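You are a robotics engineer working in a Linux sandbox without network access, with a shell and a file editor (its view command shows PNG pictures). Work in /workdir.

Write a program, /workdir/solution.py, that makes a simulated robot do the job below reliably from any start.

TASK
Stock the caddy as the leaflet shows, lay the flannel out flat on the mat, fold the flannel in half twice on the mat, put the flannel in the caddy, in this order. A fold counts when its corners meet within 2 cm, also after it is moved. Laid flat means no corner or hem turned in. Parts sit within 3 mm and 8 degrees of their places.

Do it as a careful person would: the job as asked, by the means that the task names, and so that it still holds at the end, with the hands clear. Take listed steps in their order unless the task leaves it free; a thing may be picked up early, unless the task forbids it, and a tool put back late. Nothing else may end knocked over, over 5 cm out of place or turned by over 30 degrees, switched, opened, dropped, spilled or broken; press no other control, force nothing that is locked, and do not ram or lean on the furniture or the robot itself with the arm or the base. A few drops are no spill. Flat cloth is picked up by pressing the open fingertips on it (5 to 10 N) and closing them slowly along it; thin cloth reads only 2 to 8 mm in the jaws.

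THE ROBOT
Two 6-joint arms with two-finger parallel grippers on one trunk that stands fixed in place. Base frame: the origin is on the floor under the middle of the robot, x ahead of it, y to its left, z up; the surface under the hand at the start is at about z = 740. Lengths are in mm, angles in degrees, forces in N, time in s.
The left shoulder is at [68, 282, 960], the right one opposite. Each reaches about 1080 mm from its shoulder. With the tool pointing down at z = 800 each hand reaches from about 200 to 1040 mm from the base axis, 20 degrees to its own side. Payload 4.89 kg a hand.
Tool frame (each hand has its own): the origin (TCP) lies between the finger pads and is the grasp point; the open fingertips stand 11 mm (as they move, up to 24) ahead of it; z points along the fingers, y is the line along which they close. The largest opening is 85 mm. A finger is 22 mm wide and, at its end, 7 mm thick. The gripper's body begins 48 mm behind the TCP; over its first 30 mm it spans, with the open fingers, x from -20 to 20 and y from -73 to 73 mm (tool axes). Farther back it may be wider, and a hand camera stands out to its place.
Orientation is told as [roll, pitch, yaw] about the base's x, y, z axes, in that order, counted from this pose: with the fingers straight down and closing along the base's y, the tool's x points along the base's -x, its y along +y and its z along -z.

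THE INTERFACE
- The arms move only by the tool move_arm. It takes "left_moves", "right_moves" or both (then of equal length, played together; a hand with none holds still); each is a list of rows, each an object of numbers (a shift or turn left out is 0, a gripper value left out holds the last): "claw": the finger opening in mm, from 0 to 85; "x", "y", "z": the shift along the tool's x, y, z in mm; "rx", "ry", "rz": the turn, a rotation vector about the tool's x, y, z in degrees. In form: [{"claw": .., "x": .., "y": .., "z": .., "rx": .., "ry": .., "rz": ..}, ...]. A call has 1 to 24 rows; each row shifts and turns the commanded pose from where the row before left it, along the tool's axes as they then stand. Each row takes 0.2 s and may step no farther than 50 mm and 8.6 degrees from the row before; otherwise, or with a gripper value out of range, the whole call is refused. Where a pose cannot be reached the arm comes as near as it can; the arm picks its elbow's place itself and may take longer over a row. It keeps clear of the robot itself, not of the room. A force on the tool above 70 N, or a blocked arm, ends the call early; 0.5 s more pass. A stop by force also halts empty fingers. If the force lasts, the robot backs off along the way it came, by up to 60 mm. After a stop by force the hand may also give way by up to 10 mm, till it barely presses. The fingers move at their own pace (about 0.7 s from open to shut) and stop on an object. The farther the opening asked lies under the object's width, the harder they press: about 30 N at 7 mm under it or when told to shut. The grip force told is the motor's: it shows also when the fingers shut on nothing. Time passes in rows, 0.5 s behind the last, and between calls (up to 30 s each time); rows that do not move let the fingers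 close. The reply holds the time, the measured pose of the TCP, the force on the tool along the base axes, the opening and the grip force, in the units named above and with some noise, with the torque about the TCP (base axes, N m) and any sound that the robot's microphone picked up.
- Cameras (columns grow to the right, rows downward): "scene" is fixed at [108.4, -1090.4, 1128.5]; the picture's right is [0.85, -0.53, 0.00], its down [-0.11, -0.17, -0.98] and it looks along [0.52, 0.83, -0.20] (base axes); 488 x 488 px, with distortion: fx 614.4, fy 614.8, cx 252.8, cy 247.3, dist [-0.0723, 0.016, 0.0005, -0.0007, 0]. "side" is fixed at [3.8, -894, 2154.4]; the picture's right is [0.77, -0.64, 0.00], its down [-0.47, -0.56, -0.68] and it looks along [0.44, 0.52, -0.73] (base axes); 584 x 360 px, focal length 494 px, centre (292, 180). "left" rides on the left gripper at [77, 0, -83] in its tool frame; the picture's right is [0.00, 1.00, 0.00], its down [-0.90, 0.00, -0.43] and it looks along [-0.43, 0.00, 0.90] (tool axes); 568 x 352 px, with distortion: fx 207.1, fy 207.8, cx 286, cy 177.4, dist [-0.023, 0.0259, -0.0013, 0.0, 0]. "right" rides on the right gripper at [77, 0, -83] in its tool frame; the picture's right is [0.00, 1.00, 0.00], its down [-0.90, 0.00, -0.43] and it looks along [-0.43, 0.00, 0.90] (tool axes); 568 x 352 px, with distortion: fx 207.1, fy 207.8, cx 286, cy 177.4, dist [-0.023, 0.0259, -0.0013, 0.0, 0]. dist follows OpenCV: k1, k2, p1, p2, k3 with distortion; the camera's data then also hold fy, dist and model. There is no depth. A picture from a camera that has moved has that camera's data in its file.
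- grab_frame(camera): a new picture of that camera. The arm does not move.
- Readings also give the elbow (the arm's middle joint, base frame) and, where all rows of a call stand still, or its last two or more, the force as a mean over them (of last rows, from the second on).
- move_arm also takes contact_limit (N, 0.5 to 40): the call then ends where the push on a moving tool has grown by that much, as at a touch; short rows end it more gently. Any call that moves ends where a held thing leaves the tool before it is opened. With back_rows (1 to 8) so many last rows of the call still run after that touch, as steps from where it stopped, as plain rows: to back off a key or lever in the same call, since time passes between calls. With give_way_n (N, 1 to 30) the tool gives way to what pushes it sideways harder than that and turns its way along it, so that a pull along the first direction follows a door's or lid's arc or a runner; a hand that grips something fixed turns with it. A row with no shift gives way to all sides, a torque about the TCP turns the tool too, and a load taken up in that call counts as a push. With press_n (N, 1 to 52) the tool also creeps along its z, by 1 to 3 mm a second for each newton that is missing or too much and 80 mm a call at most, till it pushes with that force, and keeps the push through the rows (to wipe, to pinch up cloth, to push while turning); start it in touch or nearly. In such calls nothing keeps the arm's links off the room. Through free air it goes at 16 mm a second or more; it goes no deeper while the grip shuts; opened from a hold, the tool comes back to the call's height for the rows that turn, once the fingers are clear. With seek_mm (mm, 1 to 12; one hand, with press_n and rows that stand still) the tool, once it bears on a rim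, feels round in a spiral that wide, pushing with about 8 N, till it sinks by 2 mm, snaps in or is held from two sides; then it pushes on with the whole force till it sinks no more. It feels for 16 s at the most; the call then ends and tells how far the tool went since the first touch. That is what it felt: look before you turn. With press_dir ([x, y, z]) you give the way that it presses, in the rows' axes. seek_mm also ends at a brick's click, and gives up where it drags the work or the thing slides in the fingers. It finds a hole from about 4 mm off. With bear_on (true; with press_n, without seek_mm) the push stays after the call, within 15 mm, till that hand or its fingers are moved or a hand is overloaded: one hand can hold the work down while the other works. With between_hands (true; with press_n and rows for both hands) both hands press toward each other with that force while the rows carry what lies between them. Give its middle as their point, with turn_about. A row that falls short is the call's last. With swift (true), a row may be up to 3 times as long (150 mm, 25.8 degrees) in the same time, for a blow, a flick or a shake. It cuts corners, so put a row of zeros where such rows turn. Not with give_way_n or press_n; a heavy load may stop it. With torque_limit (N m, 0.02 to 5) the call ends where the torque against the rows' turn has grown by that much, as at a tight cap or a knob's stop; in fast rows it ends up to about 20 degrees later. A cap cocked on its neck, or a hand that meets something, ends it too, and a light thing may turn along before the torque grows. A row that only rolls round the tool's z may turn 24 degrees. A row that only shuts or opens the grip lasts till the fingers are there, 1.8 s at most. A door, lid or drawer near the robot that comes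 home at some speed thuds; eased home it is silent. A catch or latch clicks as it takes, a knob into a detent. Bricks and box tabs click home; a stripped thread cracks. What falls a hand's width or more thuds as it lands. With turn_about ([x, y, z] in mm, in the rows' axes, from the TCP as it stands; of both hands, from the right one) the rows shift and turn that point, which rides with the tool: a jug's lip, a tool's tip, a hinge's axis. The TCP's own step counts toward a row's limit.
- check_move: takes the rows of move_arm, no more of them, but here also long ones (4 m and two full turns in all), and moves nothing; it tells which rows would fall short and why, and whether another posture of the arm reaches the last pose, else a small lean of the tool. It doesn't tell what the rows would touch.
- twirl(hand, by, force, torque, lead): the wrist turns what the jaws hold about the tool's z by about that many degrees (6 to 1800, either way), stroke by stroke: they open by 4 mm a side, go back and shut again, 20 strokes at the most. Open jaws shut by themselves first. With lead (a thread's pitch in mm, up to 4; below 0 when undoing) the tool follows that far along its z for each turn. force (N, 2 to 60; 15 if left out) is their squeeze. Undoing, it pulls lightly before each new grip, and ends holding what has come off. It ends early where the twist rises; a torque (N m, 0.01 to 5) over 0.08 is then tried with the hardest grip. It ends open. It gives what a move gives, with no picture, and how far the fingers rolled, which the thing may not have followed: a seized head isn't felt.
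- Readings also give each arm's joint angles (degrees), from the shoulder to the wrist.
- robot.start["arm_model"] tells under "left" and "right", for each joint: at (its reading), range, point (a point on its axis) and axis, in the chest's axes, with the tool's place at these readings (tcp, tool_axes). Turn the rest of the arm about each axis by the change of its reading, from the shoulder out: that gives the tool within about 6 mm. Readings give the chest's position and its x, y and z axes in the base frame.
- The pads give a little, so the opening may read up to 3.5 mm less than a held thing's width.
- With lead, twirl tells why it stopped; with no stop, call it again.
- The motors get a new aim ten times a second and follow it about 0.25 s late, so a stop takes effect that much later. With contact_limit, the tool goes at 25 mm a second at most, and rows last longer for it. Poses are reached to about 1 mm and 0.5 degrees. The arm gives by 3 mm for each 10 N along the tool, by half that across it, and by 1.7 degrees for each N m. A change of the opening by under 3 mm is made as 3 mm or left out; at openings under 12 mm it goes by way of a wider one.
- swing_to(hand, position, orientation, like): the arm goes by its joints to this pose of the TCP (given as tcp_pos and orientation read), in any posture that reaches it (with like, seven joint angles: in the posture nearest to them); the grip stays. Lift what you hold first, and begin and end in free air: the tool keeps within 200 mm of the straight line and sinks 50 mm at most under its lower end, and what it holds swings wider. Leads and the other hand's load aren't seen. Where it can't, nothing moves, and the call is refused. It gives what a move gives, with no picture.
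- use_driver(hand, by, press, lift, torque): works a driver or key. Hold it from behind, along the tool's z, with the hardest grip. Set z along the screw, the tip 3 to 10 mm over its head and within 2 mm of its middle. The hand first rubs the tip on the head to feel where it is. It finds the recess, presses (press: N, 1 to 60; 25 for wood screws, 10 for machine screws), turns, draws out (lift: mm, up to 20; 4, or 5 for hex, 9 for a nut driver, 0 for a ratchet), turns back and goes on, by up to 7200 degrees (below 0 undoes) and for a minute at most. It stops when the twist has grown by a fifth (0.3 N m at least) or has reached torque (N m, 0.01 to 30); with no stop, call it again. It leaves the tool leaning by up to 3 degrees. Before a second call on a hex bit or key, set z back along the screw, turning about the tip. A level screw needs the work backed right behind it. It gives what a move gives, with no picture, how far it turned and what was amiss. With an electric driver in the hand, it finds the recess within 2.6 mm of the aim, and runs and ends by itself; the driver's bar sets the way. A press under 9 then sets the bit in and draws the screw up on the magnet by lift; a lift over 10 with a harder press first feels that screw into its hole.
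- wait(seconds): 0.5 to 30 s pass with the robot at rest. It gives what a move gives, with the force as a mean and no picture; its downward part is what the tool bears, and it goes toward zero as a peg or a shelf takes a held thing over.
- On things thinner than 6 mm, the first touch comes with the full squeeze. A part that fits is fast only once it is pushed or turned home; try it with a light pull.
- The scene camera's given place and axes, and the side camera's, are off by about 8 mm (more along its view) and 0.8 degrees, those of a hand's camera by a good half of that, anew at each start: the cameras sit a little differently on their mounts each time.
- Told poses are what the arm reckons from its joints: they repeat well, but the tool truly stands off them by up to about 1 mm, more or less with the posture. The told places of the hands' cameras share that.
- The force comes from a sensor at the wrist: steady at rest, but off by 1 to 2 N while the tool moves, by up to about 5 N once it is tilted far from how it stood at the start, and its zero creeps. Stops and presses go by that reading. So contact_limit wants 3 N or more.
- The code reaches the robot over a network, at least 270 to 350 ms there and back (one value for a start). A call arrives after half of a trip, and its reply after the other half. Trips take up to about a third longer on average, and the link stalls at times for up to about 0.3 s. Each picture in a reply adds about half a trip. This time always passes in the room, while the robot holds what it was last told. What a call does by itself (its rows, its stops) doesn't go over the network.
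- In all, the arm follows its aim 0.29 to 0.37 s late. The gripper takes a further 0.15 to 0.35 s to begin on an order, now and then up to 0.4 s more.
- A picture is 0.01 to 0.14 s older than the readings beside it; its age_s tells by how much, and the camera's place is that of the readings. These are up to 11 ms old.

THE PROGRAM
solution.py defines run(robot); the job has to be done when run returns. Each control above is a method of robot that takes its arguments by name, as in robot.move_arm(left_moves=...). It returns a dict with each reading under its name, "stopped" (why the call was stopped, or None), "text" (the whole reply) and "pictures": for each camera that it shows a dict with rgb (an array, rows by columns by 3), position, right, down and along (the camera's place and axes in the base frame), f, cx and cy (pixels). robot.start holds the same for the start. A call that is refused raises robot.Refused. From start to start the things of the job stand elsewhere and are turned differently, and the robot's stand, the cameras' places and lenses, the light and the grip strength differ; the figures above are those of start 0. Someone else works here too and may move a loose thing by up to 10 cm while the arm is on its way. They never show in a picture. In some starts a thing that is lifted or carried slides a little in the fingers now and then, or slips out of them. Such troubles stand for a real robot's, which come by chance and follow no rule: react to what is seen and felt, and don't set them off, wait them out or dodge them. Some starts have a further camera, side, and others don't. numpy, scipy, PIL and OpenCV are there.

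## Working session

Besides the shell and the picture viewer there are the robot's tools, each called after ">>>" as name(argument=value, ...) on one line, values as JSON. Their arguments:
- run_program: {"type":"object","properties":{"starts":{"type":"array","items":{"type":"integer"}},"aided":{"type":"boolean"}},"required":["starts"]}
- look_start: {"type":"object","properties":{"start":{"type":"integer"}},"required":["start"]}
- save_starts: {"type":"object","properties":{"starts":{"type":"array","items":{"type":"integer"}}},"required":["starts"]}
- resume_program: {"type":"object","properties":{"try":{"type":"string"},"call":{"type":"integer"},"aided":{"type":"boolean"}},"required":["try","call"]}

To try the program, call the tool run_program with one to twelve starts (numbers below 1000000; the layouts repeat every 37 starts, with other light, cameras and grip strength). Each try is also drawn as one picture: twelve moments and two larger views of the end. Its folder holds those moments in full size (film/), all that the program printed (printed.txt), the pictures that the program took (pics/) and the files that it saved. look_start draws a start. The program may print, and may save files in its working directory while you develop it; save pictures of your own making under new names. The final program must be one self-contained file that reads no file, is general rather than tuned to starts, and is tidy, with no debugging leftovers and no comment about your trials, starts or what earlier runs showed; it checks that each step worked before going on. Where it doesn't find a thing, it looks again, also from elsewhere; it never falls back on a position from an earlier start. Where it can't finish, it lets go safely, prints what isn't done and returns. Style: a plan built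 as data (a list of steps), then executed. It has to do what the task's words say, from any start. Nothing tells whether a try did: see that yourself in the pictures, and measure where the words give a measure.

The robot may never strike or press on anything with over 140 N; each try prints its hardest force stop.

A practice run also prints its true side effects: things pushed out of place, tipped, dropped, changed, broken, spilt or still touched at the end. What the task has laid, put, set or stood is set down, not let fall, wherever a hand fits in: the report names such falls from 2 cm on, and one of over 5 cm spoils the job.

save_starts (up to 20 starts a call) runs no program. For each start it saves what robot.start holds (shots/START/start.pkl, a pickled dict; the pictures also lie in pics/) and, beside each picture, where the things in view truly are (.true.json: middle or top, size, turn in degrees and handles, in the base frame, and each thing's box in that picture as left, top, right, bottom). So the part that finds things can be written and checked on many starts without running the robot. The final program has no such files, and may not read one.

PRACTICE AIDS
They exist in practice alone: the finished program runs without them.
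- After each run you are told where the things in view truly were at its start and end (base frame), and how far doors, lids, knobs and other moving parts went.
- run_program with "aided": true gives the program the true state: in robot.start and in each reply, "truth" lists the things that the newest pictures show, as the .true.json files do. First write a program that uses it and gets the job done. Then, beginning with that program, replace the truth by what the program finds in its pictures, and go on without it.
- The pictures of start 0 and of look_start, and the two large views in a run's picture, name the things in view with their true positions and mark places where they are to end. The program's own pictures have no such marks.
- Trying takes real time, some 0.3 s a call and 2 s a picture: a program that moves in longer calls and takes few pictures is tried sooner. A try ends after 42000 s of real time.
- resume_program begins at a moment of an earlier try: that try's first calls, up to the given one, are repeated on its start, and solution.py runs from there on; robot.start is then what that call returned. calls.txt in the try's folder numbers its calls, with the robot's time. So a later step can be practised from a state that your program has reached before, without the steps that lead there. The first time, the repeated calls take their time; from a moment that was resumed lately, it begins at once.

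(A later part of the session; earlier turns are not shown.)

>>> run_program(starts=[0,1,3,8,14,17], aided=true)

```text
start 0: the program ran to its end; ended at 91 s after 55 calls; force stops 0; side effects: none; picture: runs/007_start0/film.png
truly, at the start (base frame, mm): red compound stick middle [948.0, -148.0, 771.0], turned -65.0 degrees; green compound stick middle [664.0, -268.0, 771.0], turned -72.0 degrees; white compound stick middle [961.0, -320.0, 771.0], turned -30.0 degrees; felt drum middle [656.0, -342.0, 754.0], turned 177.0 degrees; felt drum middle [773.0, -389.0, 754.0], turned -153.0 degrees; polish pot middle [752.0, -249.0, 764.0], turned 49.0 degrees; flannel middle [728.0, 316.0, 763.0], its own corners [[791.0, 393.0, 751.0], [718.0, 330.0, 743.0], [642.0, 215.0, 743.0], [773.0, 291.0, 744.0]], 18% lying open; mat top [783.0, 305.0, 742.0], turned -90.0 degrees; caddy top [731.0, -40.0, 746.0], turned -90.0 degrees; polishing caddy middle [763.0, -40.0, 764.0], turned -90.0 degrees
truly, at the end (base frame, mm): red compound stick middle [948.0, -148.0, 771.0], turned -65.0 degrees; green compound stick middle [664.0, -268.0, 771.0], turned -72.0 degrees; white compound stick middle [961.0, -320.0, 771.0], turned -30.0 degrees; felt drum middle [656.0, -342.0, 754.0], turned 177.0 degrees; felt drum middle [773.0, -389.0, 754.0], turned -153.0 degrees; polish pot middle [752.0, -249.0, 764.0], turned 49.0 degrees; flannel middle [777.0, 160.0, 752.0], its own corners [[632.0, 100.0, 743.0], [810.0, 188.0, 759.0], [984.0, 169.0, 741.0], [778.0, 161.0, 743.0]], 40% lying open; mat top [783.0, 305.0, 742.0], turned -90.0 degrees; caddy top [731.0, -40.0, 746.0], turned -90.0 degrees; polishing caddy middle [763.0, -40.0,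 764.0], turned -90.0 degrees

start 1: the program ran to its end; ended at 115 s after 55 calls; force stops 0; side effects: none; picture: runs/007_start1/film.png
truly, at the start (base frame, mm): red compound stick middle [997.0, -211.0, 771.0], turned 40.0 degrees; green compound stick middle [843.0, -218.0, 771.0], turned 55.0 degrees; white compound stick middle [751.0, -326.0, 771.0], turned 105.0 degrees; felt drum middle [999.0, -302.0, 754.0], turned 20.0 degrees; felt drum middle [736.0, -191.0, 754.0], turned 3.0 degrees; polish pot middle [859.0, -400.0, 764.0], turned 156.0 degrees; flannel middle [847.0, 331.0, 765.0], its own corners [[851.0, 435.0, 763.0], [825.0, 343.0, 743.0], [818.0, 210.0, 743.0], [904.0, 341.0, 743.0]], 18% lying open; mat top [833.0, 305.0, 742.0], turned -90.0 degrees; caddy top [781.0, -40.0, 746.0], turned -90.0 degrees
truly, at the end (base frame, mm): red compound stick middle [997.0, -211.0, 771.0], turned 40.0 degrees; green compound stick middle [843.0, -218.0, 771.0], turned 55.0 degrees; white compound stick middle [751.0, -326.0, 771.0], turned 105.0 degrees; felt drum middle [999.0, -302.0, 754.0], turned 20.0 degrees; felt drum middle [736.0, -191.0, 754.0], turned 3.0 degrees; polish pot middle [859.0, -400.0, 764.0], turned 156.0 degrees; flannel middle [785.0, 286.0, 744.0], its own corners [[631.0, 133.0, 741.0], [650.0, 427.0, 769.0], [936.0, 442.0, 752.0], [943.0, 132.0, 746.0]], 98% lying open; mat top [833.0, 305.0, 742.0], turned -90.0 degrees; caddy top [781.0, -40.0, 746.0], turned -90.0 degrees; polishing caddy middle [813.0, -40.0, 764.0], turned -90.0 degrees

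start 3: the program ran to its end; ended at 98 s after 55 calls; force stops 0; side effects: none; picture: runs/007_start3/film.png
truly, at the start (base frame, mm): red compound stick middle [770.0, -435.0, 771.0], turned 160.0 degrees; green compound stick middle [851.0, -343.0, 771.0], turned 53.0 degrees; white compound stick middle [952.0, -244.0, 771.0], turned 60.0 degrees; felt drum middle [963.0, -360.0, 754.0], turned 2.0 degrees; felt drum middle [755.0, -335.0, 754.0], turned 123.0 degrees; polish pot middle [648.0, -392.0, 764.0], turned 54.0 degrees; flannel middle [764.0, 173.0, 764.0], its own corners [[806.0, 266.0, 753.0], [748.0, 191.0, 743.0], [727.0, 62.0, 743.0], [804.0, 160.0, 743.0]], 18% lying open; mat top [783.0, 205.0, 742.0], turned -90.0 degrees; caddy top [731.0, -140.0, 746.0], turned -90.0 degrees; polishing caddy middle [763.0, -140.0, 764.0], turned -90.0 degrees
truly, at the end (base frame, mm): red compound stick middle [770.0, -435.0, 771.0], turned 160.0 degrees; green compound stick middle [851.0, -343.0, 771.0], turned 53.0 degrees; white compound stick middle [952.0, -244.0, 771.0], turned 60.0 degrees; felt drum middle [963.0, -360.0, 754.0], turned 2.0 degrees; felt drum middle [755.0, -335.0, 754.0], turned 123.0 degrees; polish pot middle [648.0, -392.0, 764.0], turned 54.0 degrees; flannel middle [703.0, 190.0, 748.0], its own corners [[644.0, 46.0, 743.0], [626.0, 293.0, 770.0], [867.0, 331.0, 745.0], [744.0, 105.0, 743.0]], 63% lying open; mat top [783.0, 205.0, 742.0], turned -90.0 degrees; caddy top [731.0, -140.0, 746.0], turned -90.0 degrees; polishing caddy middle [763.0, -140.0, 764.0], turned -90.0 degrees

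start 8: the program crashed; ended at 42 s after 24 calls; force stops 0; side effects: pk flannel is still touched; picture: runs/007_start8/film.png
truly, at the start (base frame, mm): red compound stick middle [827.0, -92.0, 771.0], turned -80.0 degrees; green compound stick middle [737.0, -181.0, 771.0], turned -111.0 degrees; white compound stick middle [885.0, -123.0, 771.0], turned 94.0 degrees; felt drum middle [794.0, -160.0, 754.0], turned 139.0 degrees; felt drum middle [881.0, -254.0, 754.0], turned 50.0 degrees; polish pot middle [786.0, -233.0, 764.0], turned -90.0 degrees; flannel middle [879.0, 391.0, 764.0], its own corners [[884.0, 495.0, 754.0], [864.0, 398.0, 743.0], [881.0, 261.0, 743.0], [936.0, 411.0, 743.0]], 18% lying open; mat top [833.0, 405.0, 742.0], turned -90.0 degrees; caddy top [781.0, 60.0, 746.0], turned -90.0 degrees; polishing caddy middle [813.0, 60.0, 764.0], turned -90.0 degrees
truly, at the end (base frame, mm): red compound stick middle [827.0, -92.0, 771.0], turned -80.0 degrees; green compound stick middle [737.0, -181.0, 771.0], turned -111.0 degrees; white compound stick middle [885.0, -123.0, 771.0], turned 94.0 degrees; felt drum middle [794.0, -160.0, 754.0], turned 139.0 degrees; felt drum middle [881.0, -254.0, 754.0], turned 50.0 degrees; polish pot middle [786.0, -233.0, 764.0], turned -90.0 degrees; flannel middle [721.0, 295.0, 1212.0], its own corners [[713.0, 245.0, 1162.0], [724.0, 285.0, 1276.0], [742.0, 337.0, 1022.0], [762.0, 295.0, 1191.0]], 9% lying open; mat top [833.0, 405.0, 742.0], turned -90.0 degrees; caddy top [781.0, 60.0, 746.0], turned -90.0 degrees
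Traceback (most recent call last):
  File "solution.py", line 426, in run
    job(robot)
    ~~~^^^^^^^
  File "solution.py", line 448, in job
    span = take_shoulder(rig, "left", "right")
  File "solution.py", line 386, in take_shoulder
    tip = extreme(edge[(depth > 200) & (depth < 365)], -sideways - 0.05 * UP, 1.5)
  File "solution.py", line 307, in extreme
    return points[reach > reach.max() - band].mean(axis=0)
                          ~~~~~~~~~^^
ValueError: zero-size array to reduction operation maximum which has no identity

start 14: the program ran to its end; ended at 31 s after 18 calls; force stops 0; side effects: pk flannel is still touched; picture: runs/007_start14/film.png
truly, at the start (base frame, mm): red compound stick middle [765.0, -190.0, 771.0], turned 119.0 degrees; green compound stick middle [936.0, -215.0, 771.0], turned 173.0 degrees; white compound stick middle [850.0, -142.0, 771.0], turned -179.0 degrees; felt drum middle [709.0, -111.0, 754.0], turned -52.0 degrees; felt drum middle [964.0, 49.0, 754.0], turned -66.0 degrees; polish pot middle [636.0, -166.0, 764.0], turned -57.0 degrees; flannel middle [760.0, 459.0, 763.0], its own corners [[814.0, 535.0, 763.0], [750.0, 480.0, 743.0], [666.0, 360.0, 743.0], [806.0, 437.0, 743.0]], 19% lying open; mat top [783.0, 405.0, 742.0], turned -90.0 degrees; caddy top [731.0, 60.0, 746.0], turned -90.0 degrees; polishing caddy middle [763.0, 60.0, 764.0], turned -90.0 degrees
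truly, at the end (base frame, mm): red compound stick middle [765.0, -190.0, 771.0], turned 119.0 degrees; green compound stick middle [936.0, -215.0, 771.0], turned 173.0 degrees; white compound stick middle [850.0, -142.0, 771.0], turned -179.0 degrees; felt drum middle [709.0, -111.0, 754.0], turned -52.0 degrees; felt drum middle [964.0, 49.0, 754.0], turned -66.0 degrees; polish pot middle [636.0, -166.0, 764.0], turned -57.0 degrees; flannel middle [718.0, 281.0, 1113.0], its own corners [[708.0, 316.0, 917.0], [695.0, 259.0, 997.0], [675.0, 276.0, 1282.0], [699.0, 241.0, 1122.0]], 9% lying open; mat top [783.0, 405.0, 742.0], turned -90.0 degrees; caddy top [731.0, 60.0, 746.0], turned -90.0 degrees; polishing caddy middle [763.0, 60.0, 764.0], turned -90.0 degrees

start 17: the program crashed; ended at 43 s after 24 calls; force stops 0; side effects: pk flannel is still touched; picture: runs/007_start17/film.png
truly, at the start (base frame, mm): red compound stick middle [915.0, -233.0, 771.0], turned -47.0 degrees; green compound stick middle [941.0, -120.0, 771.0], turned -7.0 degrees; white compound stick middle [964.0, -201.0, 771.0], turned 176.0 degrees; felt drum middle [956.0, -315.0, 754.0], turned 154.0 degrees; felt drum middle [738.0, -180.0, 754.0], turned 40.0 degrees; polish pot middle [765.0, -258.0, 764.0], turned -149.0 degrees; flannel middle [792.0, 319.0, 765.0], its own corners [[824.0, 407.0, 750.0], [771.0, 324.0, 743.0], [766.0, 214.0, 743.0], [836.0, 295.0, 743.0]], 17% lying open; mat top [783.0, 355.0, 742.0], turned -90.0 degrees; caddy top [731.0, 10.0, 746.0], turned -90.0 degrees; polishing caddy middle [763.0, 10.0, 764.0], turned -90.0 degrees
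truly, at the end (base frame, mm): red compound stick middle [915.0, -233.0, 771.0], turned -47.0 degrees; green compound stick middle [941.0, -120.0, 771.0], turned -7.0 degrees; white compound stick middle [964.0, -201.0, 771.0], turned 176.0 degrees; felt drum middle [956.0, -315.0, 754.0], turned 154.0 degrees; felt drum middle [738.0, -180.0, 754.0], turned 40.0 degrees; polish pot middle [765.0, -258.0, 764.0], turned -149.0 degrees; flannel middle [670.0, 246.0, 1184.0], its own corners [[713.0, 203.0, 1194.0], [665.0, 206.0, 1222.0], [630.0, 219.0, 1100.0], [694.0, 207.0, 1032.0]], 11% lying open; mat top [783.0, 355.0, 742.0], turned -90.0 degrees; caddy top [731.0, 10.0, 746.0], turned -90.0 degrees
Traceback (most recent call last):
  File "solution.py", line 426, in run
    job(robot)
    ~~~^^^^^^^
  File "solution.py", line 448, in job
    span = take_shoulder(rig, "left", "right")
  File "solution.py", line 386, in take_shoulder
    tip = extreme(edge[(depth > 200) & (depth < 365)], -sideways - 0.05 * UP, 1.5)
  File "solution.py", line 307, in extreme
    return points[reach > reach.max() - band].mean(axis=0)
                          ~~~~~~~~~^^
ValueError: zero-size array to reduction operation maximum which has no identity
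```

```bash
cd /workdir; cat runs/007_start0/log.txt | cut -c1-230
```

```text
   t 1.4 w 3 n 3   L [ 772.   304.7 1081.2   -0.1    0.     0. ] F[-0.3  0.   0.5] o85.3 g0.1
   pic 0 left [[791, 393, 751], [718, 330, 743], [642, 215, 743], [773, 291, 744]] 803.0 0.18
heap tip [649. 211.] [0.9 0.5]
   t 5.0 w 12 n 10   L [662.1 219.2 768.6   0.1  -0.   30. ] F[-0.5  0.5  0.6] o50.4 g0.1
   pic 1 left [[791, 393, 751], [718, 330, 743], [642, 215, 743], [773, 291, 744]] 803.0 0.18
   t 12.9 w 143 n 7 {'press_n': 7, 'press_dir': [np.float64(-0.0), np.float64(-0.0), np.float64(1.0)]}  L [662.6 219.8 768.9   0.1   0.2  30. ] F[-0.9  1.9  6.9] o3.2 g9.6
   pic 2 left [[790, 393, 751], [718, 330, 743], [641, 218, 744], [773, 291, 744]] 800.0 0.18
   t 16.9 w 57 n 13   L [ 685.3  177.3 1289.5   -0.2   -0.3    0.2] F[-0.4 -0.3 -0.9] o2.9 g7.7
   t 20.1 w 37 n 11   R [ 540.2   39.1 1000.6   52.1   49.3   43.4] F[ 0.4  1.6 -3.8] o85.3 g0.1
   pic 3 right [[683, 197, 902], [736, 195, 979], [675, 176, 1238], [700, 136, 1106]] 1277.0 0.08
rough low [673.9 189.  937.8]
   t 22.1 w 13 n 2   R [614.4  48.4 992.8  51.9  50.   43.8] F[-0.6  1.8 -3.3] o85.3 g0.0
   pic 4 right [[684, 199, 902], [737, 196, 979], [675, 176, 1238], [699, 137, 1106]] 1277.0 0.08
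   t 24.3 w 13 n 3   R [531.  135.6 993.   52.   49.9  43.7] F[ 0.3  2.1 -4.3] o85.3 g0.0
   pic 5 right [[685, 200, 902], [737, 196, 980], [675, 176, 1238], [699, 137, 1106]] 1277.0 0.08
tip [662.6 178.2 936.6] 0.84 grip [670.2 165.4 949.7] 0.85 length 335.65
   t 27.1 w 17 n 7   R [664.7 160.1 952.4  52.   49.8  43.7] F[-0.5  1.  -4.3] o65.2 g0.1
   pic 6 right [[685, 201, 902], [737, 197, 980], [675, 176, 1238], [699, 138, 1106]] 1277.0 0.08
   t 30.7 w 21 n 1   R [664.5 160.2 952.4  52.   49.9  43.7] F[-0.5  1.3 -4.3] o2.2 g29.3
   pic 7 right [[695, 191, 902], [738, 197, 980], [675, 176, 1238], [699, 138, 1106]] 1277.0 0.07
   pic 8 scene [[695, 191, 902], [738, 195, 980], [675, 176, 1238], [698, 137, 1106]] 1277.0 0.07
   t 34.9 w 28 n 11   R [ 678.7  170.8 1270.6   21.7   20.7   43.9] F[ 0.4  0.5 -2.4] o2.2 g29.7 L [ 685.5  371.2 1108.3   -0.1    0.   -45.2] F[-0.4  0.8  0.8] o2.9 g6.2
   pic 9 scene [[683, 166, 1204], [693, 168, 1098], [665, 372, 1093], [653, 194, 1029]] 1301.0 0.17
   t 37.3 w 12 n 1   L [ 685.5  371.2 1108.3   -0.1    0.   -45.2] F[-0.3  0.5  0.7] o50.0 g0.0
   t 38.7 w 8 n 2   L [ 685.4  430.7 1147.7   -0.1   -0.1  -45.2] F[-0.1 -0.2 -0.1] o50.0 g0.0
   t 41.8 w 21 n 11   L [ 715.1  344.7 1001.5  -11.4  -65.3  -99.9] F[-1.3 -4.3  0. ] o85.3 g0.0
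   pic 10 left [[681, 167, 1204], [692, 181, 1095], [717, 213, 949], [618, 188, 1033]] 1301.0 0.11
view -100 length 221.0 tip [ 616.4  189.4 1052.8] out 69.75
   t 44.3 w 14 n 5   L [ 649.5  343.1 1001.5   13.5  -64.8  -78.1] F[ 0.6 -4.6  0. ] o85.3 g0.1
   pic 11 left [[681, 167, 1204], [692, 181, 1095], [717, 213, 949], [618, 187, 1033]] 1301.0 0.1
view -78 length 226.0 tip [ 615.4  162.4 1051.8] out 71.17
   t 46.7 w 16 n 5   L [ 589.6  318.  1001.5   36.8  -54.7  -55.8] F[ 1.  -4.2 -0.4] o85.3 g0.1
   pic 12 left [[681, 167, 1204], [692, 181, 1095], [717, 213, 949], [618, 187, 1033]] 1301.0 0.1
view -56 length 213.0 tip [ 635.8  143.8 1049.8] out 59.4
pairs (array([ 616.9,  190. , 1048. ]), np.float64(4.397728073800234)) (array([ 616.9,  191.6, 1038.7]), np.float64(4.06600390677882))
   t 50.5 w 24 n 12   L [ 614.8  191.3 1048.2   64.3  -13.7  -11.8] F[ 1.2 -2.6 -2.2] o50.0 g0.1
   pic 13 left [[681, 167, 1204], [692, 180, 1095], [717, 212, 949], [618, 186, 1033]] 1301.0 0.11
   t 52.7 w 13 n 1   L [ 615.1  192.1 1048.1   64.3  -13.9  -11.9] F[ 1.1 -2.3 -2.2] o2.2 g30.2
   pic 14 left [[680, 168, 1203], [696, 179, 1095], [715, 213, 948], [610, 194, 1032]] 1301.0 0.1
span 221.57
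   pic 15 scene [[680, 168, 1203], [696, 179, 1095], [715, 213, 948], [610, 194, 1032]] 1301.0 0.1
   t 56.6 w 29 n 10   R [ 678.9  170.5 1146.9   21.8   20.8   43.9] F[ 0.5  0.6 -1.6] o2.2 g29.7 L [ 685.6  358.7 1114.4   -0.1   -0.1  -50.2] F[-0.5  0.   0.3] o2.2 g30.5
   t 58.4 w 21 n 4   R [ 797.8  125.8 1089.7   14.5   10.7   49.9] F[ 1.   0.4 -1.1] o2.2 g29.9 L [ 802.5  344.1 1085.8    0.1   -0.1  -50.2] F[-0.4  0.3 -0.2] o2.2 g30.0
   pic 16 scene [[787, 115, 1025], [784, 130, 911], [797, 274, 791], [792, 358, 1084]] 1117.0 0.15
   t 62.8 w 33 n 15   R [617.5 129.7 786.1  -0.1   0.1  49.8] F[ 1.  -0.1 -0.5] o2.2 g30.0 L [616.8 344.9 781.5  -0.   -0.3 -50.3] F[ 0.2 -0.6 -0.3] o2.2 g29.7
   t 64.7 w 13 n 1   L [616.5 344.4 781.4  -0.   -0.3 -50.3] F[0.4 0.  0.4] o40.0 g0.0
   t 66.0 w 10 n 2   L [596.6 364.3 841.3  -0.   -0.3 -50.3] F[0.1 0.  0.4] o40.0 g0.0
   t 68.4 w 19 n 7   L [ 773.   305.2 1078.5   -0.2    0.1   -0.2] F[-1.1 -0.4 -1.4] o85.3 g0.1
   pic 17 left [[621, 106, 743], [810, 147, 744], [891, 322, 743], [579, 341, 741]] 807.0 0.63
D [810. 147. 744.] [-0.8  0.5]
   t 71.4 w 22 n 10   L [791.8 163.  845.9  -0.3   0.1 -31.7] F[ 0.  -0.1 -0.9] o50.4 g0.1
   ASTRAY left [793.2 157.8 768.8   0.   -0.  -32.8] ['left hand out of reach, approached as far as the arm can: row 8 (row 8: the arm would meet the other arm; short by 12.0 mm and 1.0 degrees)', "left joints allow a turn about t
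   pic 18 left [[621, 106, 743], [810, 147, 744], [891, 322, 743], [579, 341, 741]] 807.0 0.63
   t 73.0 w 18 n 7 {'press_n': 7, 'press_dir': [np.float64(-0.0), np.float64(-0.0), np.float64(1.0)]}  L [791.9 163.5 844.3  -0.2   0.  -31.6] F[-0.7  0.8 -0.4] o50.4 g0.0
   pic 19 left [[621, 106, 743], [810, 147, 744], [891, 322, 743], [579, 341, 741]] 807.0 0.63
   t 76.4 w 36 n 10   R [ 676.8  129.4 1106.     1.4    1.    49.8] F[ 1.   0.2 -0.6] o2.2 g29.7 L [ 675.7  386.  1105.3    0.1   -0.2  -49.9] F[ 0.1 -0.5  0. ] o50.4 g0.1
   t 78.2 w 20 n 4   R [ 797.4  126.1 1090.6   14.6   10.8   50. ] F[ 0.6  0.5 -0.6] o2.2 g29.5 L [ 800.5  401.7 1089.4   -0.    -0.1  -50. ] F[ 0.   0.3 -0.4] o50.4 g0.0
   pic 20 scene [[793, 119, 1027], [839, 151, 904], [852, 157, 759], [718, 165, 844]] 1114.0 0.11
   t 82.8 w 48 n 16   R [617.1 129.6 772.4  -0.    0.1  49.9] F[-1.3 -2.6  5.7] o2.2 g29.5 L [616.4 400.9 768.2   0.1  -0.2 -50.1] F[ 0.4 -0.5  0.3] o50.4 g0.0
   pic 21 left [[632, 100, 742], [810, 186, 763], [985, 169, 741], [778, 161, 743]] 792.0 0.39
   pic 22 right [[632, 100, 742], [810, 186, 763], [985, 169, 741], [778, 161, 743]] 792.0 0.39
   t 86.5 w 15 n 1   L [616.5 400.9 768.4   0.1  -0.2 -50.1] F[ 0.5 -0.7  0.2] o40.3 g0.3 R [616.4 129.8 772.9  -0.    0.3  49.9] F[ 0.9  0.4 -0.6] o40.0 g0.1
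   t 87.8 w 2 n 2   L [595.9 421.6 827.7   0.1  -0.2 -50.1] F[-0.4  0.3 -0.7] o40.3 g0.1 R [597.3 109.4 849.3   0.    0.4  49.9] F[ 0.2  0.5 -0.2] o40.0 g0.0
   t 90.4 w 3 n 8   L [ 771.7  305.6 1081.8    0.     0.     0.2] F[-1.3  0.2 -0.6] o85.0 g0.1
   pic 23 left [[632, 100, 743], [810, 188, 759], [984, 169, 741], [778, 161, 743]] 791.0 0.4
```

```bash
cd /workdir && ls && ls runs && cat src/a_core.py
```

```text
__pycache__
dev
pics
runs
shots
solution.py
src
start0
v
003_start0
004_start0
005_start0
005_start10
005_start4
005_start5
006_start0
006_start10
006_start11
006_start14
006_start2
006_start20
006_start22
006_start5
007_start0
007_start1
007_start14
007_start17
007_start3
007_start8
"""Stock the polishing caddy, then spread the flannel, fold it twice and put it in the caddy.

Lengths are in mm, angles in degrees, places in the base frame. A hand's pose is the vector
[x, y, z, lean_x, lean_y, yaw]: the tool is turned by yaw about the vertical and then leant, so
that the fingers point toward (lean_x, lean_y) by as many degrees as that vector is long.
"""
import itertools
import pickle, time  #D

import cv2
import numpy as np
from scipy import ndimage, optimize
from scipy.spatial.transform import Rotation

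HANDS = ("left", "right")
UP = np.array([0.0, 0.0, 1.0])
TOOL_DOWN = np.diag([-1.0, 1.0, -1.0])
_LOG = open("log.txt", "w")  #D
_PICS = []  #D
np.set_printoptions(precision=1, suppress=True, linewidth=200)  #D
def log(*a):  #D
    print(*[round(float(x), 2) if isinstance(x, (float, np.floating)) else x for x in a], file=_LOG); _LOG.flush()  #D


class Failed(Exception):
    """A step could not be done."""


# ---------------------------------------------------------------- geometry

def heading(angle):
    return np.array([np.cos(np.radians(angle)), np.sin(np.radians(angle))])


def bearing(vector):
    return float(np.degrees(np.arctan2(vector[1], vector[0])))


def wrap(angle, period=360.0):
    return (angle + period / 2) % period - period / 2


def norm(vector):
    return np.linalg.norm(vector, axis=-1)


def unit(vector):
    return np.asarray(vector, float) / max(norm(vector), 1e-9)


def across(vector):
    """The plane vector turned a quarter turn to the left."""
    return np.array([-vector[1], vector[0]])


def at_height(point, z):
    return np.array([point[0], point[1], z], float)


def pose(point, yaw=0.0, lean=(0.0, 0.0)):
    return np.array([*point[:3], *lean, yaw], float)


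def shifted(q, offset):
    return q + np.array([*offset, 0.0, 0.0, 0.0])


def lean_matrix(lean):
    return Rotation.from_rotvec([lean[1], -lean[0], 0.0], degrees=True).as_matrix()


def tool_axes(q):
    return lean_matrix(q[3:5]) @ Rotation.from_euler("z", q[5], degrees=True).as_matrix() @ TOOL_DOWN


def tip_ahead(opening):
    """How far the fingertips stand ahead of the TCP; the linkage swings them forward as they shut."""
    return np.sqrt(57.15 ** 2 - (opening / 2 - 5.1) ** 2) - 32.8


# ---------------------------------------------------------------- the arms

SIDE = {"left": 1.0, "right": -1.0}
UPPER_ARM, FOREARM, WRIST_SIDE, WRIST_AHEAD, WRIST_TO_TCP = 425.0, 392.0, 134.0, 100.0, 242.0


def shoulder(hand):
    return np.array([60.0, 420.0 * SIDE[hand], 960.0])


class Posture:
    """Where the joints of an arm lie for a pose of its hand."""

    def __init__(self, hand, q):
        axes, base, side = tool_axes(q), shoulder(hand), SIDE[hand]
        self.wrist = q[:3] - WRIST_TO_TCP * axes[:, 2]
        flat = (self.wrist - base)[:2]
        self.azimuth = bearing(flat) + side * np.degrees(np.arcsin(min(1.0, WRIST_SIDE / norm(flat))))
        ahead, normal = at_height(heading(self.azimuth), 0), at_height(heading(self.azimuth + 90), 0)
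        link = np.cross(axes[:, 2], normal)
        self.regular = norm(link)
        link = unit(link)
        self.inner_wrist = self.wrist - WRIST_AHEAD * link
        self.forearm_end = self.inner_wrist + side * WRIST_SIDE * normal
        out, rise = (self.forearm_end - base) @ ahead, self.forearm_end[2] - base[2]
        span = np.hypot(out, rise)
        self.spare = min(UPPER_ARM + FOREARM - span, span - 200.0)
        cosine = (UPPER_ARM ** 2 + span ** 2 - FOREARM ** 2) / (2 * UPPER_ARM * span)
        lift = np.arctan2(rise, out) + np.arccos(np.clip(cosine, -1, 1))
        self.elbow = base + UPPER_ARM * (np.cos(lift) * ahead + np.sin(lift) * UP)
        self.roll = np.degrees(np.arctan2(np.cross(-link, axes[:, 0]) @ axes[:, 2], -link @ axes[:, 0]))
        self.roll += 360 * np.round((self.azimuth - q[5] - self.roll) / 360)

    def fine(self, spare=10.0):
        return self.spare >= spare and abs(self.roll) <= 170 and self.regular > 0.3


def leant_to_reach(hand, point, yaw, toward=None, least=0.0, most=80.0):
    """The pose at this point with the smallest lean (outward, or along the bearing toward) that the arm reaches."""
    if toward is None:
        toward = bearing(point - shoulder(hand))
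    for tilt in np.arange(least, most + 0.1, 2.0):
        q = pose(point, yaw, tilt * heading(toward))
        if Posture(hand, q).spare >= 10:
            break
    return q


# ---------------------------------------------------------------- pictures

class View:
    """A picture together with the place and the lens of its camera."""

    def __init__(self, data):
        self.rgb = data["rgb"]
        self.position = np.array(data["position"], float)
        self.axes = Rotation.from_matrix(np.column_stack([data["right"], data["down"], data["along"]])).as_matrix()
        self.lens = np.array([[data["f"], 0, data["cx"]], [0, data.get("fy", data["f"]), data["cy"]], [0, 0, 1]], float)
        self.dist = np.array(data.get("dist", np.zeros(5)), float)

    def project(self, points):
        """Pixels of the points; far outside the picture for those that the camera cannot see."""
        local = (np.asarray(points, float) - self.position) @ self.axes
        depth = np.maximum(local[..., 2], 1e-3)
        x, y = local[..., 0] / depth, local[..., 1] / depth
        r2 = np.minimum(x * x + y * y, 4.0)
        k1, k2, p1, p2, k3 = self.dist
        gain = 1 + r2 * (k1 + r2 * (k2 + r2 * k3))
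        u = x * gain + 2 * p1 * x * y + p2 * (r2 + 2 * x * x)
        v = y * gain + p1 * (r2 + 2 * y * y) + 2 * p2 * x * y
        pixels = np.stack([u, v], -1) * self.lens.diagonal()[:2] + self.lens[:2, 2]
        return np.where(r2[..., None] < 4.0, pixels, -1000.0)

    def rays(self, pixels):
        pixels = np.asarray(pixels, float)
        ideal = cv2.undistortPoints(pixels.reshape(-1, 1, 2), self.lens, self.dist).reshape(-1, 2)
        rays = np.column_stack([ideal, np.ones(len(ideal))]) @ self.axes.T
        return (rays / norm(rays)[:, None]).reshape(*pixels.shape[:-1], 3)

    def on_plane(self, pixels, point, normal=UP):
        rays = self.rays(pixels)
        return self.position + rays * (((point - self.position) @ normal) / (rays @ normal))[..., None]

    def sample(self, image, points, outside=0.0):
        """The image's values at the pixels where a two-dimensional array of points appears."""
        pixels = self.project(points).astype(np.float32)
        return cv2.remap(image.astype(np.float32), pixels[..., 0], pixels[..., 1], cv2.INTER_LINEAR,
                         borderMode=cv2.BORDER_CONSTANT, borderValue=(outside,) * 3)


def triangulate(views, points):
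    """The place where the lines of sight through one point per view meet, and the widest miss."""
    rejections = [np.eye(3) - np.outer(d, d) for d in (unit(p - v.position) for v, p in zip(views, points))]
    place = np.linalg.solve(sum(rejections), sum(r @ v.position for r, v in zip(rejections, views)))
    return place, max(norm(r @ (place - v.position)) for r, v in zip(rejections, views))


# ---------------------------------------------------------------- the robot

class Rig:
    """The robot, driven by poses in the base frame."""

    def __init__(self, robot):
        self.robot = robot
        self.reading = robot.start
        self.aim = {hand: self.pose(hand) for hand in HANDS}

    def pose(self, hand):
        axes = Rotation.from_euler("xyz", self.reading[hand + "_orientation"], degrees=True).as_matrix() @ TOOL_DOWN
        lean = unit(axes[:2, 2]) * np.degrees(np.arccos(np.clip(-axes[2, 2], -1, 1)))
        q = pose(self.reading[hand + "_tcp_pos"], bearing((lean_matrix(lean).T @ axes @ TOOL_DOWN)[:, 0]), lean)
        roll = -SIDE[hand] * self.reading[hand + "_joint angles"][6]
        q[5] += 360 * np.round((Posture(hand, q).roll - roll) / 360)
        return q

    def opening(self, hand):
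        return self.reading[hand + "_opening"]

    def force(self, hand):
        return np.array(self.reading[hand + "_ft_force"], float)

    def send(self, rows, **options):
        """One call of move_arm; returns why it was stopped, or None."""
        t0 = time.time()  #D
        self.reading = self.robot.move_arm(**{hand + "_moves": moves for hand, moves in rows.items()}, **options)
        log("   t", self.reading["t"], "w", round(time.time() - t0), "n", len(list(rows.values())[0]), options or "", (self.reading["stopped"] or "")[:150], *[f"{h[0].upper()} {self.pose(h)} F{self.force(h)} o{self.opening(h)} g{self.reading[h + '_grasp_force']}" for h in rows])  #D
        return self.reading["stopped"]

    def move(self, paths, step=45.0, turn=8.0, claw=None, **options):
        """Lead the hands together through their lists of poses; returns why they were stopped, or None."""
        paths = {hand: np.vstack([self.aim[hand], path]) for hand, path in paths.items()}
        legs = np.array([np.diff(path, axis=0) for path in paths.values()])
        counts = np.maximum(norm(legs[..., :3]) / step, norm(legs[..., 3:]) / turn).max(axis=0)
        counts = np.maximum(np.ceil(counts - 1e-6), 1).astype(int)
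        marks = np.concatenate([[0]] + [leg + np.arange(1, n + 1) / n for leg, n in enumerate(counts)])
        rows = {}
        for hand, path in paths.items():
            poses = np.column_stack([np.interp(marks, np.arange(len(path)), column) for column in path.T])
            rows[hand] = [row_between(a, b) for a, b in zip(poses, poses[1:])]
            if claw and hand in claw:
                rows[hand][0]["claw"] = float(claw[hand])
        calls = int(np.ceil((len(marks) - 1) / 24))
        size = int(np.ceil((len(marks) - 1) / calls))
        for first in range(0, len(marks) - 1, size):
            stopped = self.send({hand: moves[first:first + size] for hand, moves in rows.items()}, **options)
            if stopped:
                break
        for hand, path in paths.items():
            now = self.pose(hand)
            astray = norm((now - path[-1])[:3]) > 5 or norm((now - path[-1])[3:]) > 2
            if astray and not stopped: log("   ASTRAY", hand, path[-1], [l for l in self.reading["text"].split("\n") if ":" not in l[:25]])  #D
            self.aim[hand] = now if stopped or astray or "press_n" in options else path[-1]
        return stopped

    def grip(self, openings, **options):
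        """Take the jaws through their lists of openings while the arms stand still."""
        stopped = self.send({hand: [{"claw": float(w)} for w in widths] for hand, widths in openings.items()}, **options)
        if stopped or options:
            self.aim.update({hand: self.pose(hand) for hand in openings})
        return stopped

    def look(self, camera):
        reply = self.robot.grab_frame(camera=camera)
        view = View(reply["pictures"][camera])
        view.index = len(_PICS); _PICS.append(dict(reply["pictures"][camera], cam=camera, truth=reply.get("truth"), reading={k: v for k, v in self.reading.items() if k.startswith(HANDS) or k == "t"}))  #D
        fl = [t for t in reply.get("truth") or [] if t["name"] == "flannel"]  #D
        log("   pic", view.index, camera, *([np.array(fl[0]["own_corners"]).astype(int).tolist(), fl[0]["top_z"], fl[0]["lies_open"]] if fl else []))  #D
        return view


def row_between(a, b):
    axes = tool_axes(a)
    turn = Rotation.from_matrix(axes.T @ tool_axes(b)).as_rotvec(degrees=True)
    return dict(zip(("x", "y", "z", "rx", "ry", "rz"), map(float, [*axes.T @ (b - a)[:3], *turn])))
```

```bash
cd /workdir && cat src/c_see.py && cat dev/exp1.py && cat dev/mont.py dev/build.sh
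```

```text
# ---------------------------------------------------------------- seeing the flannel

CLOTH = 300.0


def cloth_mask(view):
    """The pixels that show the yellow flannel."""
    rgb = cv2.GaussianBlur(view.rgb.astype(np.float32), (0, 0), 0.7)
    red, green, blue = np.moveaxis(np.log(rgb + 4), -1, 0)
    amount = (rgb[..., 0] + rgb[..., 1]) / 2 - rgb[..., 2]
    mask = ((green - blue) - 0.6 * np.abs(red - green) > 0.38) & (amount > 12)
    inner = ndimage.binary_erosion(mask, iterations=2)
    return inner | (mask & (amount > 0.45 * ndimage.maximum_filter(amount, 5)))


class Sheet:
    """A plane with a grid of 1 mm cells, onto which pictures are cast."""

    def __init__(self, middle, first, second, half):
        self.middle, self.basis, self.half = np.array(middle, float), np.array([first, second], float), half
        self.points = self.place(np.stack(np.meshgrid(*[np.arange(2 * half + 1)] * 2), -1))

    def place(self, cells):
        return self.middle + (np.asarray(cells, float) - self.half) @ self.basis

    def outline(self, cover):
        """The edge, point by point, of the largest patch where cover is above one half; None if there is none."""
        patch = cv2.morphologyEx((cover > 0.5).astype(np.uint8), cv2.MORPH_OPEN, np.ones((3, 3)))
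        contours = cv2.findContours(patch, cv2.RETR_EXTERNAL, cv2.CHAIN_APPROX_NONE)[0]
        best = max(contours, key=cv2.contourArea, default=None)
        return None if best is None or cv2.contourArea(best) < 1500 else self.place(best[:, 0])


def lying_outline(views, middle, half=320):
    """The outline of the flannel on the level plane through middle, as far as all the views agree on it."""
    sheet = Sheet(middle, (1, 0, 0), (0, 1, 0), half)
    return sheet.outline(np.min([v.sample(cloth_mask(v), sheet.points, 1.0 if len(views) > 1 else 0.0) for v in views], axis=0))


def hanging_outline(view, top):
    """The outline of the flannel that hangs from top, on the upright plane that faces the camera."""
    sideways = at_height(across(unit((top - view.position)[:2])), 0)
    sheet = Sheet(top - 230 * UP, sideways, UP, 240)
    cover = view.sample(cloth_mask(view), sheet.points)
    cover[:, :80] = cover[:, -80:] = 0
    return sheet.outline(cover), sideways


def extreme(points, direction, band=2.0):
    reach = points @ direction
    return points[reach > reach.max() - band].mean(axis=0)


def truth_of(rig, cam="scene"):
    rig.look(cam)
    fl = [t for t in _PICS[-1]["truth"] if t["name"] == "flannel"]
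    return np.array(fl[0]["own_corners"]) if fl else None


def overview(rig, mat):
    q = leant_to_reach("left", mat + [-10, 0, 340], 0.0)
    rig.move({"left": [q]}, claw={"left": 85})
    return rig.look("left")


def pinch(rig, hand, point, yaw, width, level, toward=None):
    q = leant_to_reach(hand, at_height(point, level + 30), yaw, toward)
    ahead = tool_axes(q)[:, 2]
    q[:3] = at_height(point, level + 6) - tip_ahead(width) * ahead
    rig.move({hand: [shifted(q, 70 * UP), q]}, step=40, claw={hand: width})
    rig.look(hand)
    rig.grip({hand: [width] * 4 + [width / 2, 0, 0]}, press_n=7, press_dir=list(-tool_axes(q)[2]))
    rig.look(hand)


def pick_heap(rig, mat):
    edge = lying_outline([overview(rig, mat)], mat + 4 * UP)[:, :2]
    middle = edge.mean(axis=0)
    tip = edge[np.argmax(norm(edge - middle))]
    near = edge[norm(edge - tip) < 35]
    inward = unit(near.mean(axis=0) - tip)
    log("heap tip", tip, inward)
    pinch(rig, "left", tip + 16 * inward, wrap(bearing(inward), 180), 50, mat[2])


def side_pose(point, azimuth, back, tilt):
    return pose(point - back * at_height(heading(azimuth), 0), azimuth, tilt * heading(azimuth))


def fingertips(rig, hand):
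    q = rig.pose(hand)
    return q[:3] + 18 * tool_axes(q)[:, 2]


def take_lowest(rig, hand, holder):
    top = fingertips(rig, holder)
    az = bearing(top - shoulder(hand))
    rig.move({hand: [side_pose(at_height(top, 1000), az, 200, 72)]}, claw={hand: 85})
    view = rig.look(hand)
    low = extreme(hanging_outline(view, top)[0], -UP)
    log("rough low", low)
    views, tips, grips = [], [], []
    for off in (-60, 60):
        rig.move({hand: [side_pose(low + 55 * UP + off * at_height(heading(az + 90), 0), az, 140, 72)]})
        view = rig.look(hand)
        edge, _ = hanging_outline(view, top)
        tip = extreme(edge, -UP)
        views.append(view), tips.append(tip)
        grips.append(edge[(np.abs(edge[:, 2] - tip[2] - 14) < 1) & (norm(edge - tip) < 60)].mean(axis=0))
    tip, miss = triangulate(views, tips)
    grip, miss2 = triangulate(views, grips)
    log("tip", tip, miss, "grip", grip, miss2, "length", norm(tip - top))
    q = side_pose(grip, az, 0, 72)
    q = shifted(q, -8 * tool_axes(q)[:, 2])
    rig.move({hand: [shifted(q, -70 * tool_axes(q)[:, 2]), q]}, step=30, claw={hand: 65})
    rig.look(hand)
    rig.grip({hand: [0]})
    rig.look(hand)
    return norm(grip - top)


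def take_shoulder(rig, hand, holder):
    top = fingertips(rig, holder)
    views, tips = [], []
    for az in (-100, -78, -56):
        rig.move({hand: [side_pose(top - 250 * UP, az, 170, 66)]}, claw={hand: 85})
        view = rig.look(hand)
        edge, sideways = hanging_outline(view, top)
        depth = top[2] - edge[:, 2]
        tip = extreme(edge[(depth > 200) & (depth < 365)], -sideways - 0.05 * UP, 1.5)
        log("view", az, "length", depth.max(), "tip", tip, "out", (top - tip) @ sideways)
        views.append(view), tips.append(tip)
    a, b = triangulate(views[:2], tips[:2]), triangulate(views[1:], tips[1:])
    log("pairs", a, b)
    tip = min(a, b, key=lambda r: r[1])[0]
    az = float(np.clip(bearing(top - tip), -50, 20))
    q = side_pose(tip + 13 * UP, az, 2, 66)
    rig.move({hand: [side_pose(tip + 50 * UP, (az - 56) / 2, 150, 66), shifted(q, -70 * tool_axes(q)[:, 2]), q]}, step=35, claw={hand: 50})
    rig.look(hand)
    rig.grip({hand: [0]})
    rig.look(hand)
    return norm(fingertips(rig, hand) - top)


def held_pose(hand, point, yaw, least=0.0):
    """Pose with the fingertips at the point."""
    for tilt in np.arange(least, 82, 2.0):
        q = pose(point, yaw, tilt * heading(bearing(point - shoulder(hand))))
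        q = shifted(q, -18 * tool_axes(q)[:, 2])
        if Posture(hand, q).spare >= 10:
            break
    return q


def lay(rig, mat, span, depth, end_z):
    corner = mat + [-188 + 22, -198 + 22, 0]
    x0 = min(corner[0] + depth + 25, 60 + np.sqrt(1065 ** 2 - (corner[1] + 420) ** 2))
    def both(x, z):
        p = np.array([x, corner[1], mat[2] + z])
        return held_pose("right", p, 50.0), held_pose("left", p + [0, span, 0], -50.0)
    r, l = both(x0 - 130, depth + 40)
    rig.move({"right": [r], "left": [l]}, step=40)
    truth_of(rig)
    way = [both(x0, depth + 15), both(x0 - 80, depth - 85), both(corner[0] + 30, 50), both(corner[0], end_z)]
    rig.move({"right": [w[0] for w in way], "left": [w[1] for w in way]}, step=45)


def run(robot):
    try:
        job(robot)
    finally:
        pickle.dump(_PICS, open("pics.pkl", "wb"))


def job(robot):
    rig = Rig(robot)
    T = {t["name"]: t for t in robot.start["truth"]}
    mat = np.array(T["caddy"]["top"]) + [52, 345, -4]
    hang = mat + [-188 + 90, -198 + 70, 0]
    pick_heap(rig, mat)
    rig.move({"left": [shifted(rig.aim["left"], 200 * UP), held_pose("left", at_height(hang, 1275), 0.0)]})
    if rig.opening("left") < 0.6: return
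    length = take_lowest(rig, "right", "left")
    truth_of(rig)
    az = bearing(hang - shoulder("right"))
    if rig.opening("right") < 0.6: return
    rig.move({"right": [held_pose("right", at_height(hang, 1080), az, 40), held_pose("right", at_height(hang, 1255), az, 30)],
              "left": [held_pose("left", at_height(hang, 1130) + [0, 0.72 * length, 0], -45.0), held_pose("left", at_height(hang, 1255 - 0.5 * length) + [0, 0.6 * length, 0], -45.0)]})
    truth_of(rig)
    rig.grip({"left": [50]})
    rig.move({"left": [shifted(rig.aim["left"], (0, 60, 40))]})
    span = take_shoulder(rig, "left", "right")
    log("span", span)
    truth_of(rig)
    if rig.opening("left") < 0.6: return
    rig.move({"right": [held_pose("right", at_height(hang, 1130), az, 30)], "left": [held_pose("left", at_height(hang, 1100) + [0, span - 40, 0], -50.0)]})
    lay(rig, mat, span - 6, 290, 25)
    rig.grip({"left": [40]})
    rig.move({"left": [shifted(rig.aim["left"], (-20, 20, 60))]})
    overview(rig, mat)
    cs = np.array([t for t in _PICS[-1]["truth"] if t["name"] == "flannel"][0]["own_corners"])
    k = np.argmin(norm(cs - fingertips(rig, "right")))
    d = max((k + 1) % 4, (k - 1) % 4, key=lambda i: cs[i][0])
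    side = unit((cs[k] - cs[d])[:2])
    inward = unit(side - across(side))
    log("D", cs[d], inward)
    pinch(rig, "left", cs[d][:2] + 20 * inward, wrap(bearing(inward) + 20, 180) - 20, 50, mat[2])
    c = fingertips(rig, "right")
    rig.move({"right": [held_pose("right", c + [30, 0, 170], 50.0), held_pose("right", c + [60, 0, 320], 50.0)],
              "left": [held_pose("left", c + [230, 130, 170], rig.aim["left"][5]), held_pose("left", c + [60, 255, 320], -50.0)]})
    if rig.opening("left") < 0.6: return
    lay(rig, mat, 272, 290, 9)
    rig.look("left"), rig.look("right")
    rig.grip({"left": [40], "right": [40]})
    rig.move({"left": [shifted(rig.aim["left"], (-20, 20, 60))], "right": [shifted(rig.aim["right"], (-20, -20, 80))]})
    overview(rig, mat)
import sys
from PIL import Image, ImageDraw
def mont(files,out,cols=2,sc=1.0,rot=False):
    ims=[Image.open(f).convert('RGB') if isinstance(f,str) else Image.fromarray(f) for f in files]
    if rot: ims=[i.rotate(180) for i in ims]
    ims=[i.resize((int(i.width*sc),int(i.height*sc)),Image.BICUBIC) for i in ims]
    w=max(i.width for i in ims);h=max(i.height for i in ims)
    M=Image.new('RGB',(w*cols,h*((len(ims)+cols-1)//cols)))
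    for j,im in enumerate(ims):
        ImageDraw.Draw(im).text((3,3),files[j].split('/')[-1] if isinstance(files[j],str) else str(j),fill=(255,255,0))
        M.paste(im,((j%cols)*w,(j//cols)*h))
    M.save(out)
if __name__=='__main__':
    mont(sys.argv[5:],sys.argv[1],int(sys.argv[2]),float(sys.argv[3]),int(sys.argv[4]))
#!/bin/bash
cd /workdir; cat "$@" > solution.py; python3 -m py_compile solution.py && date
```

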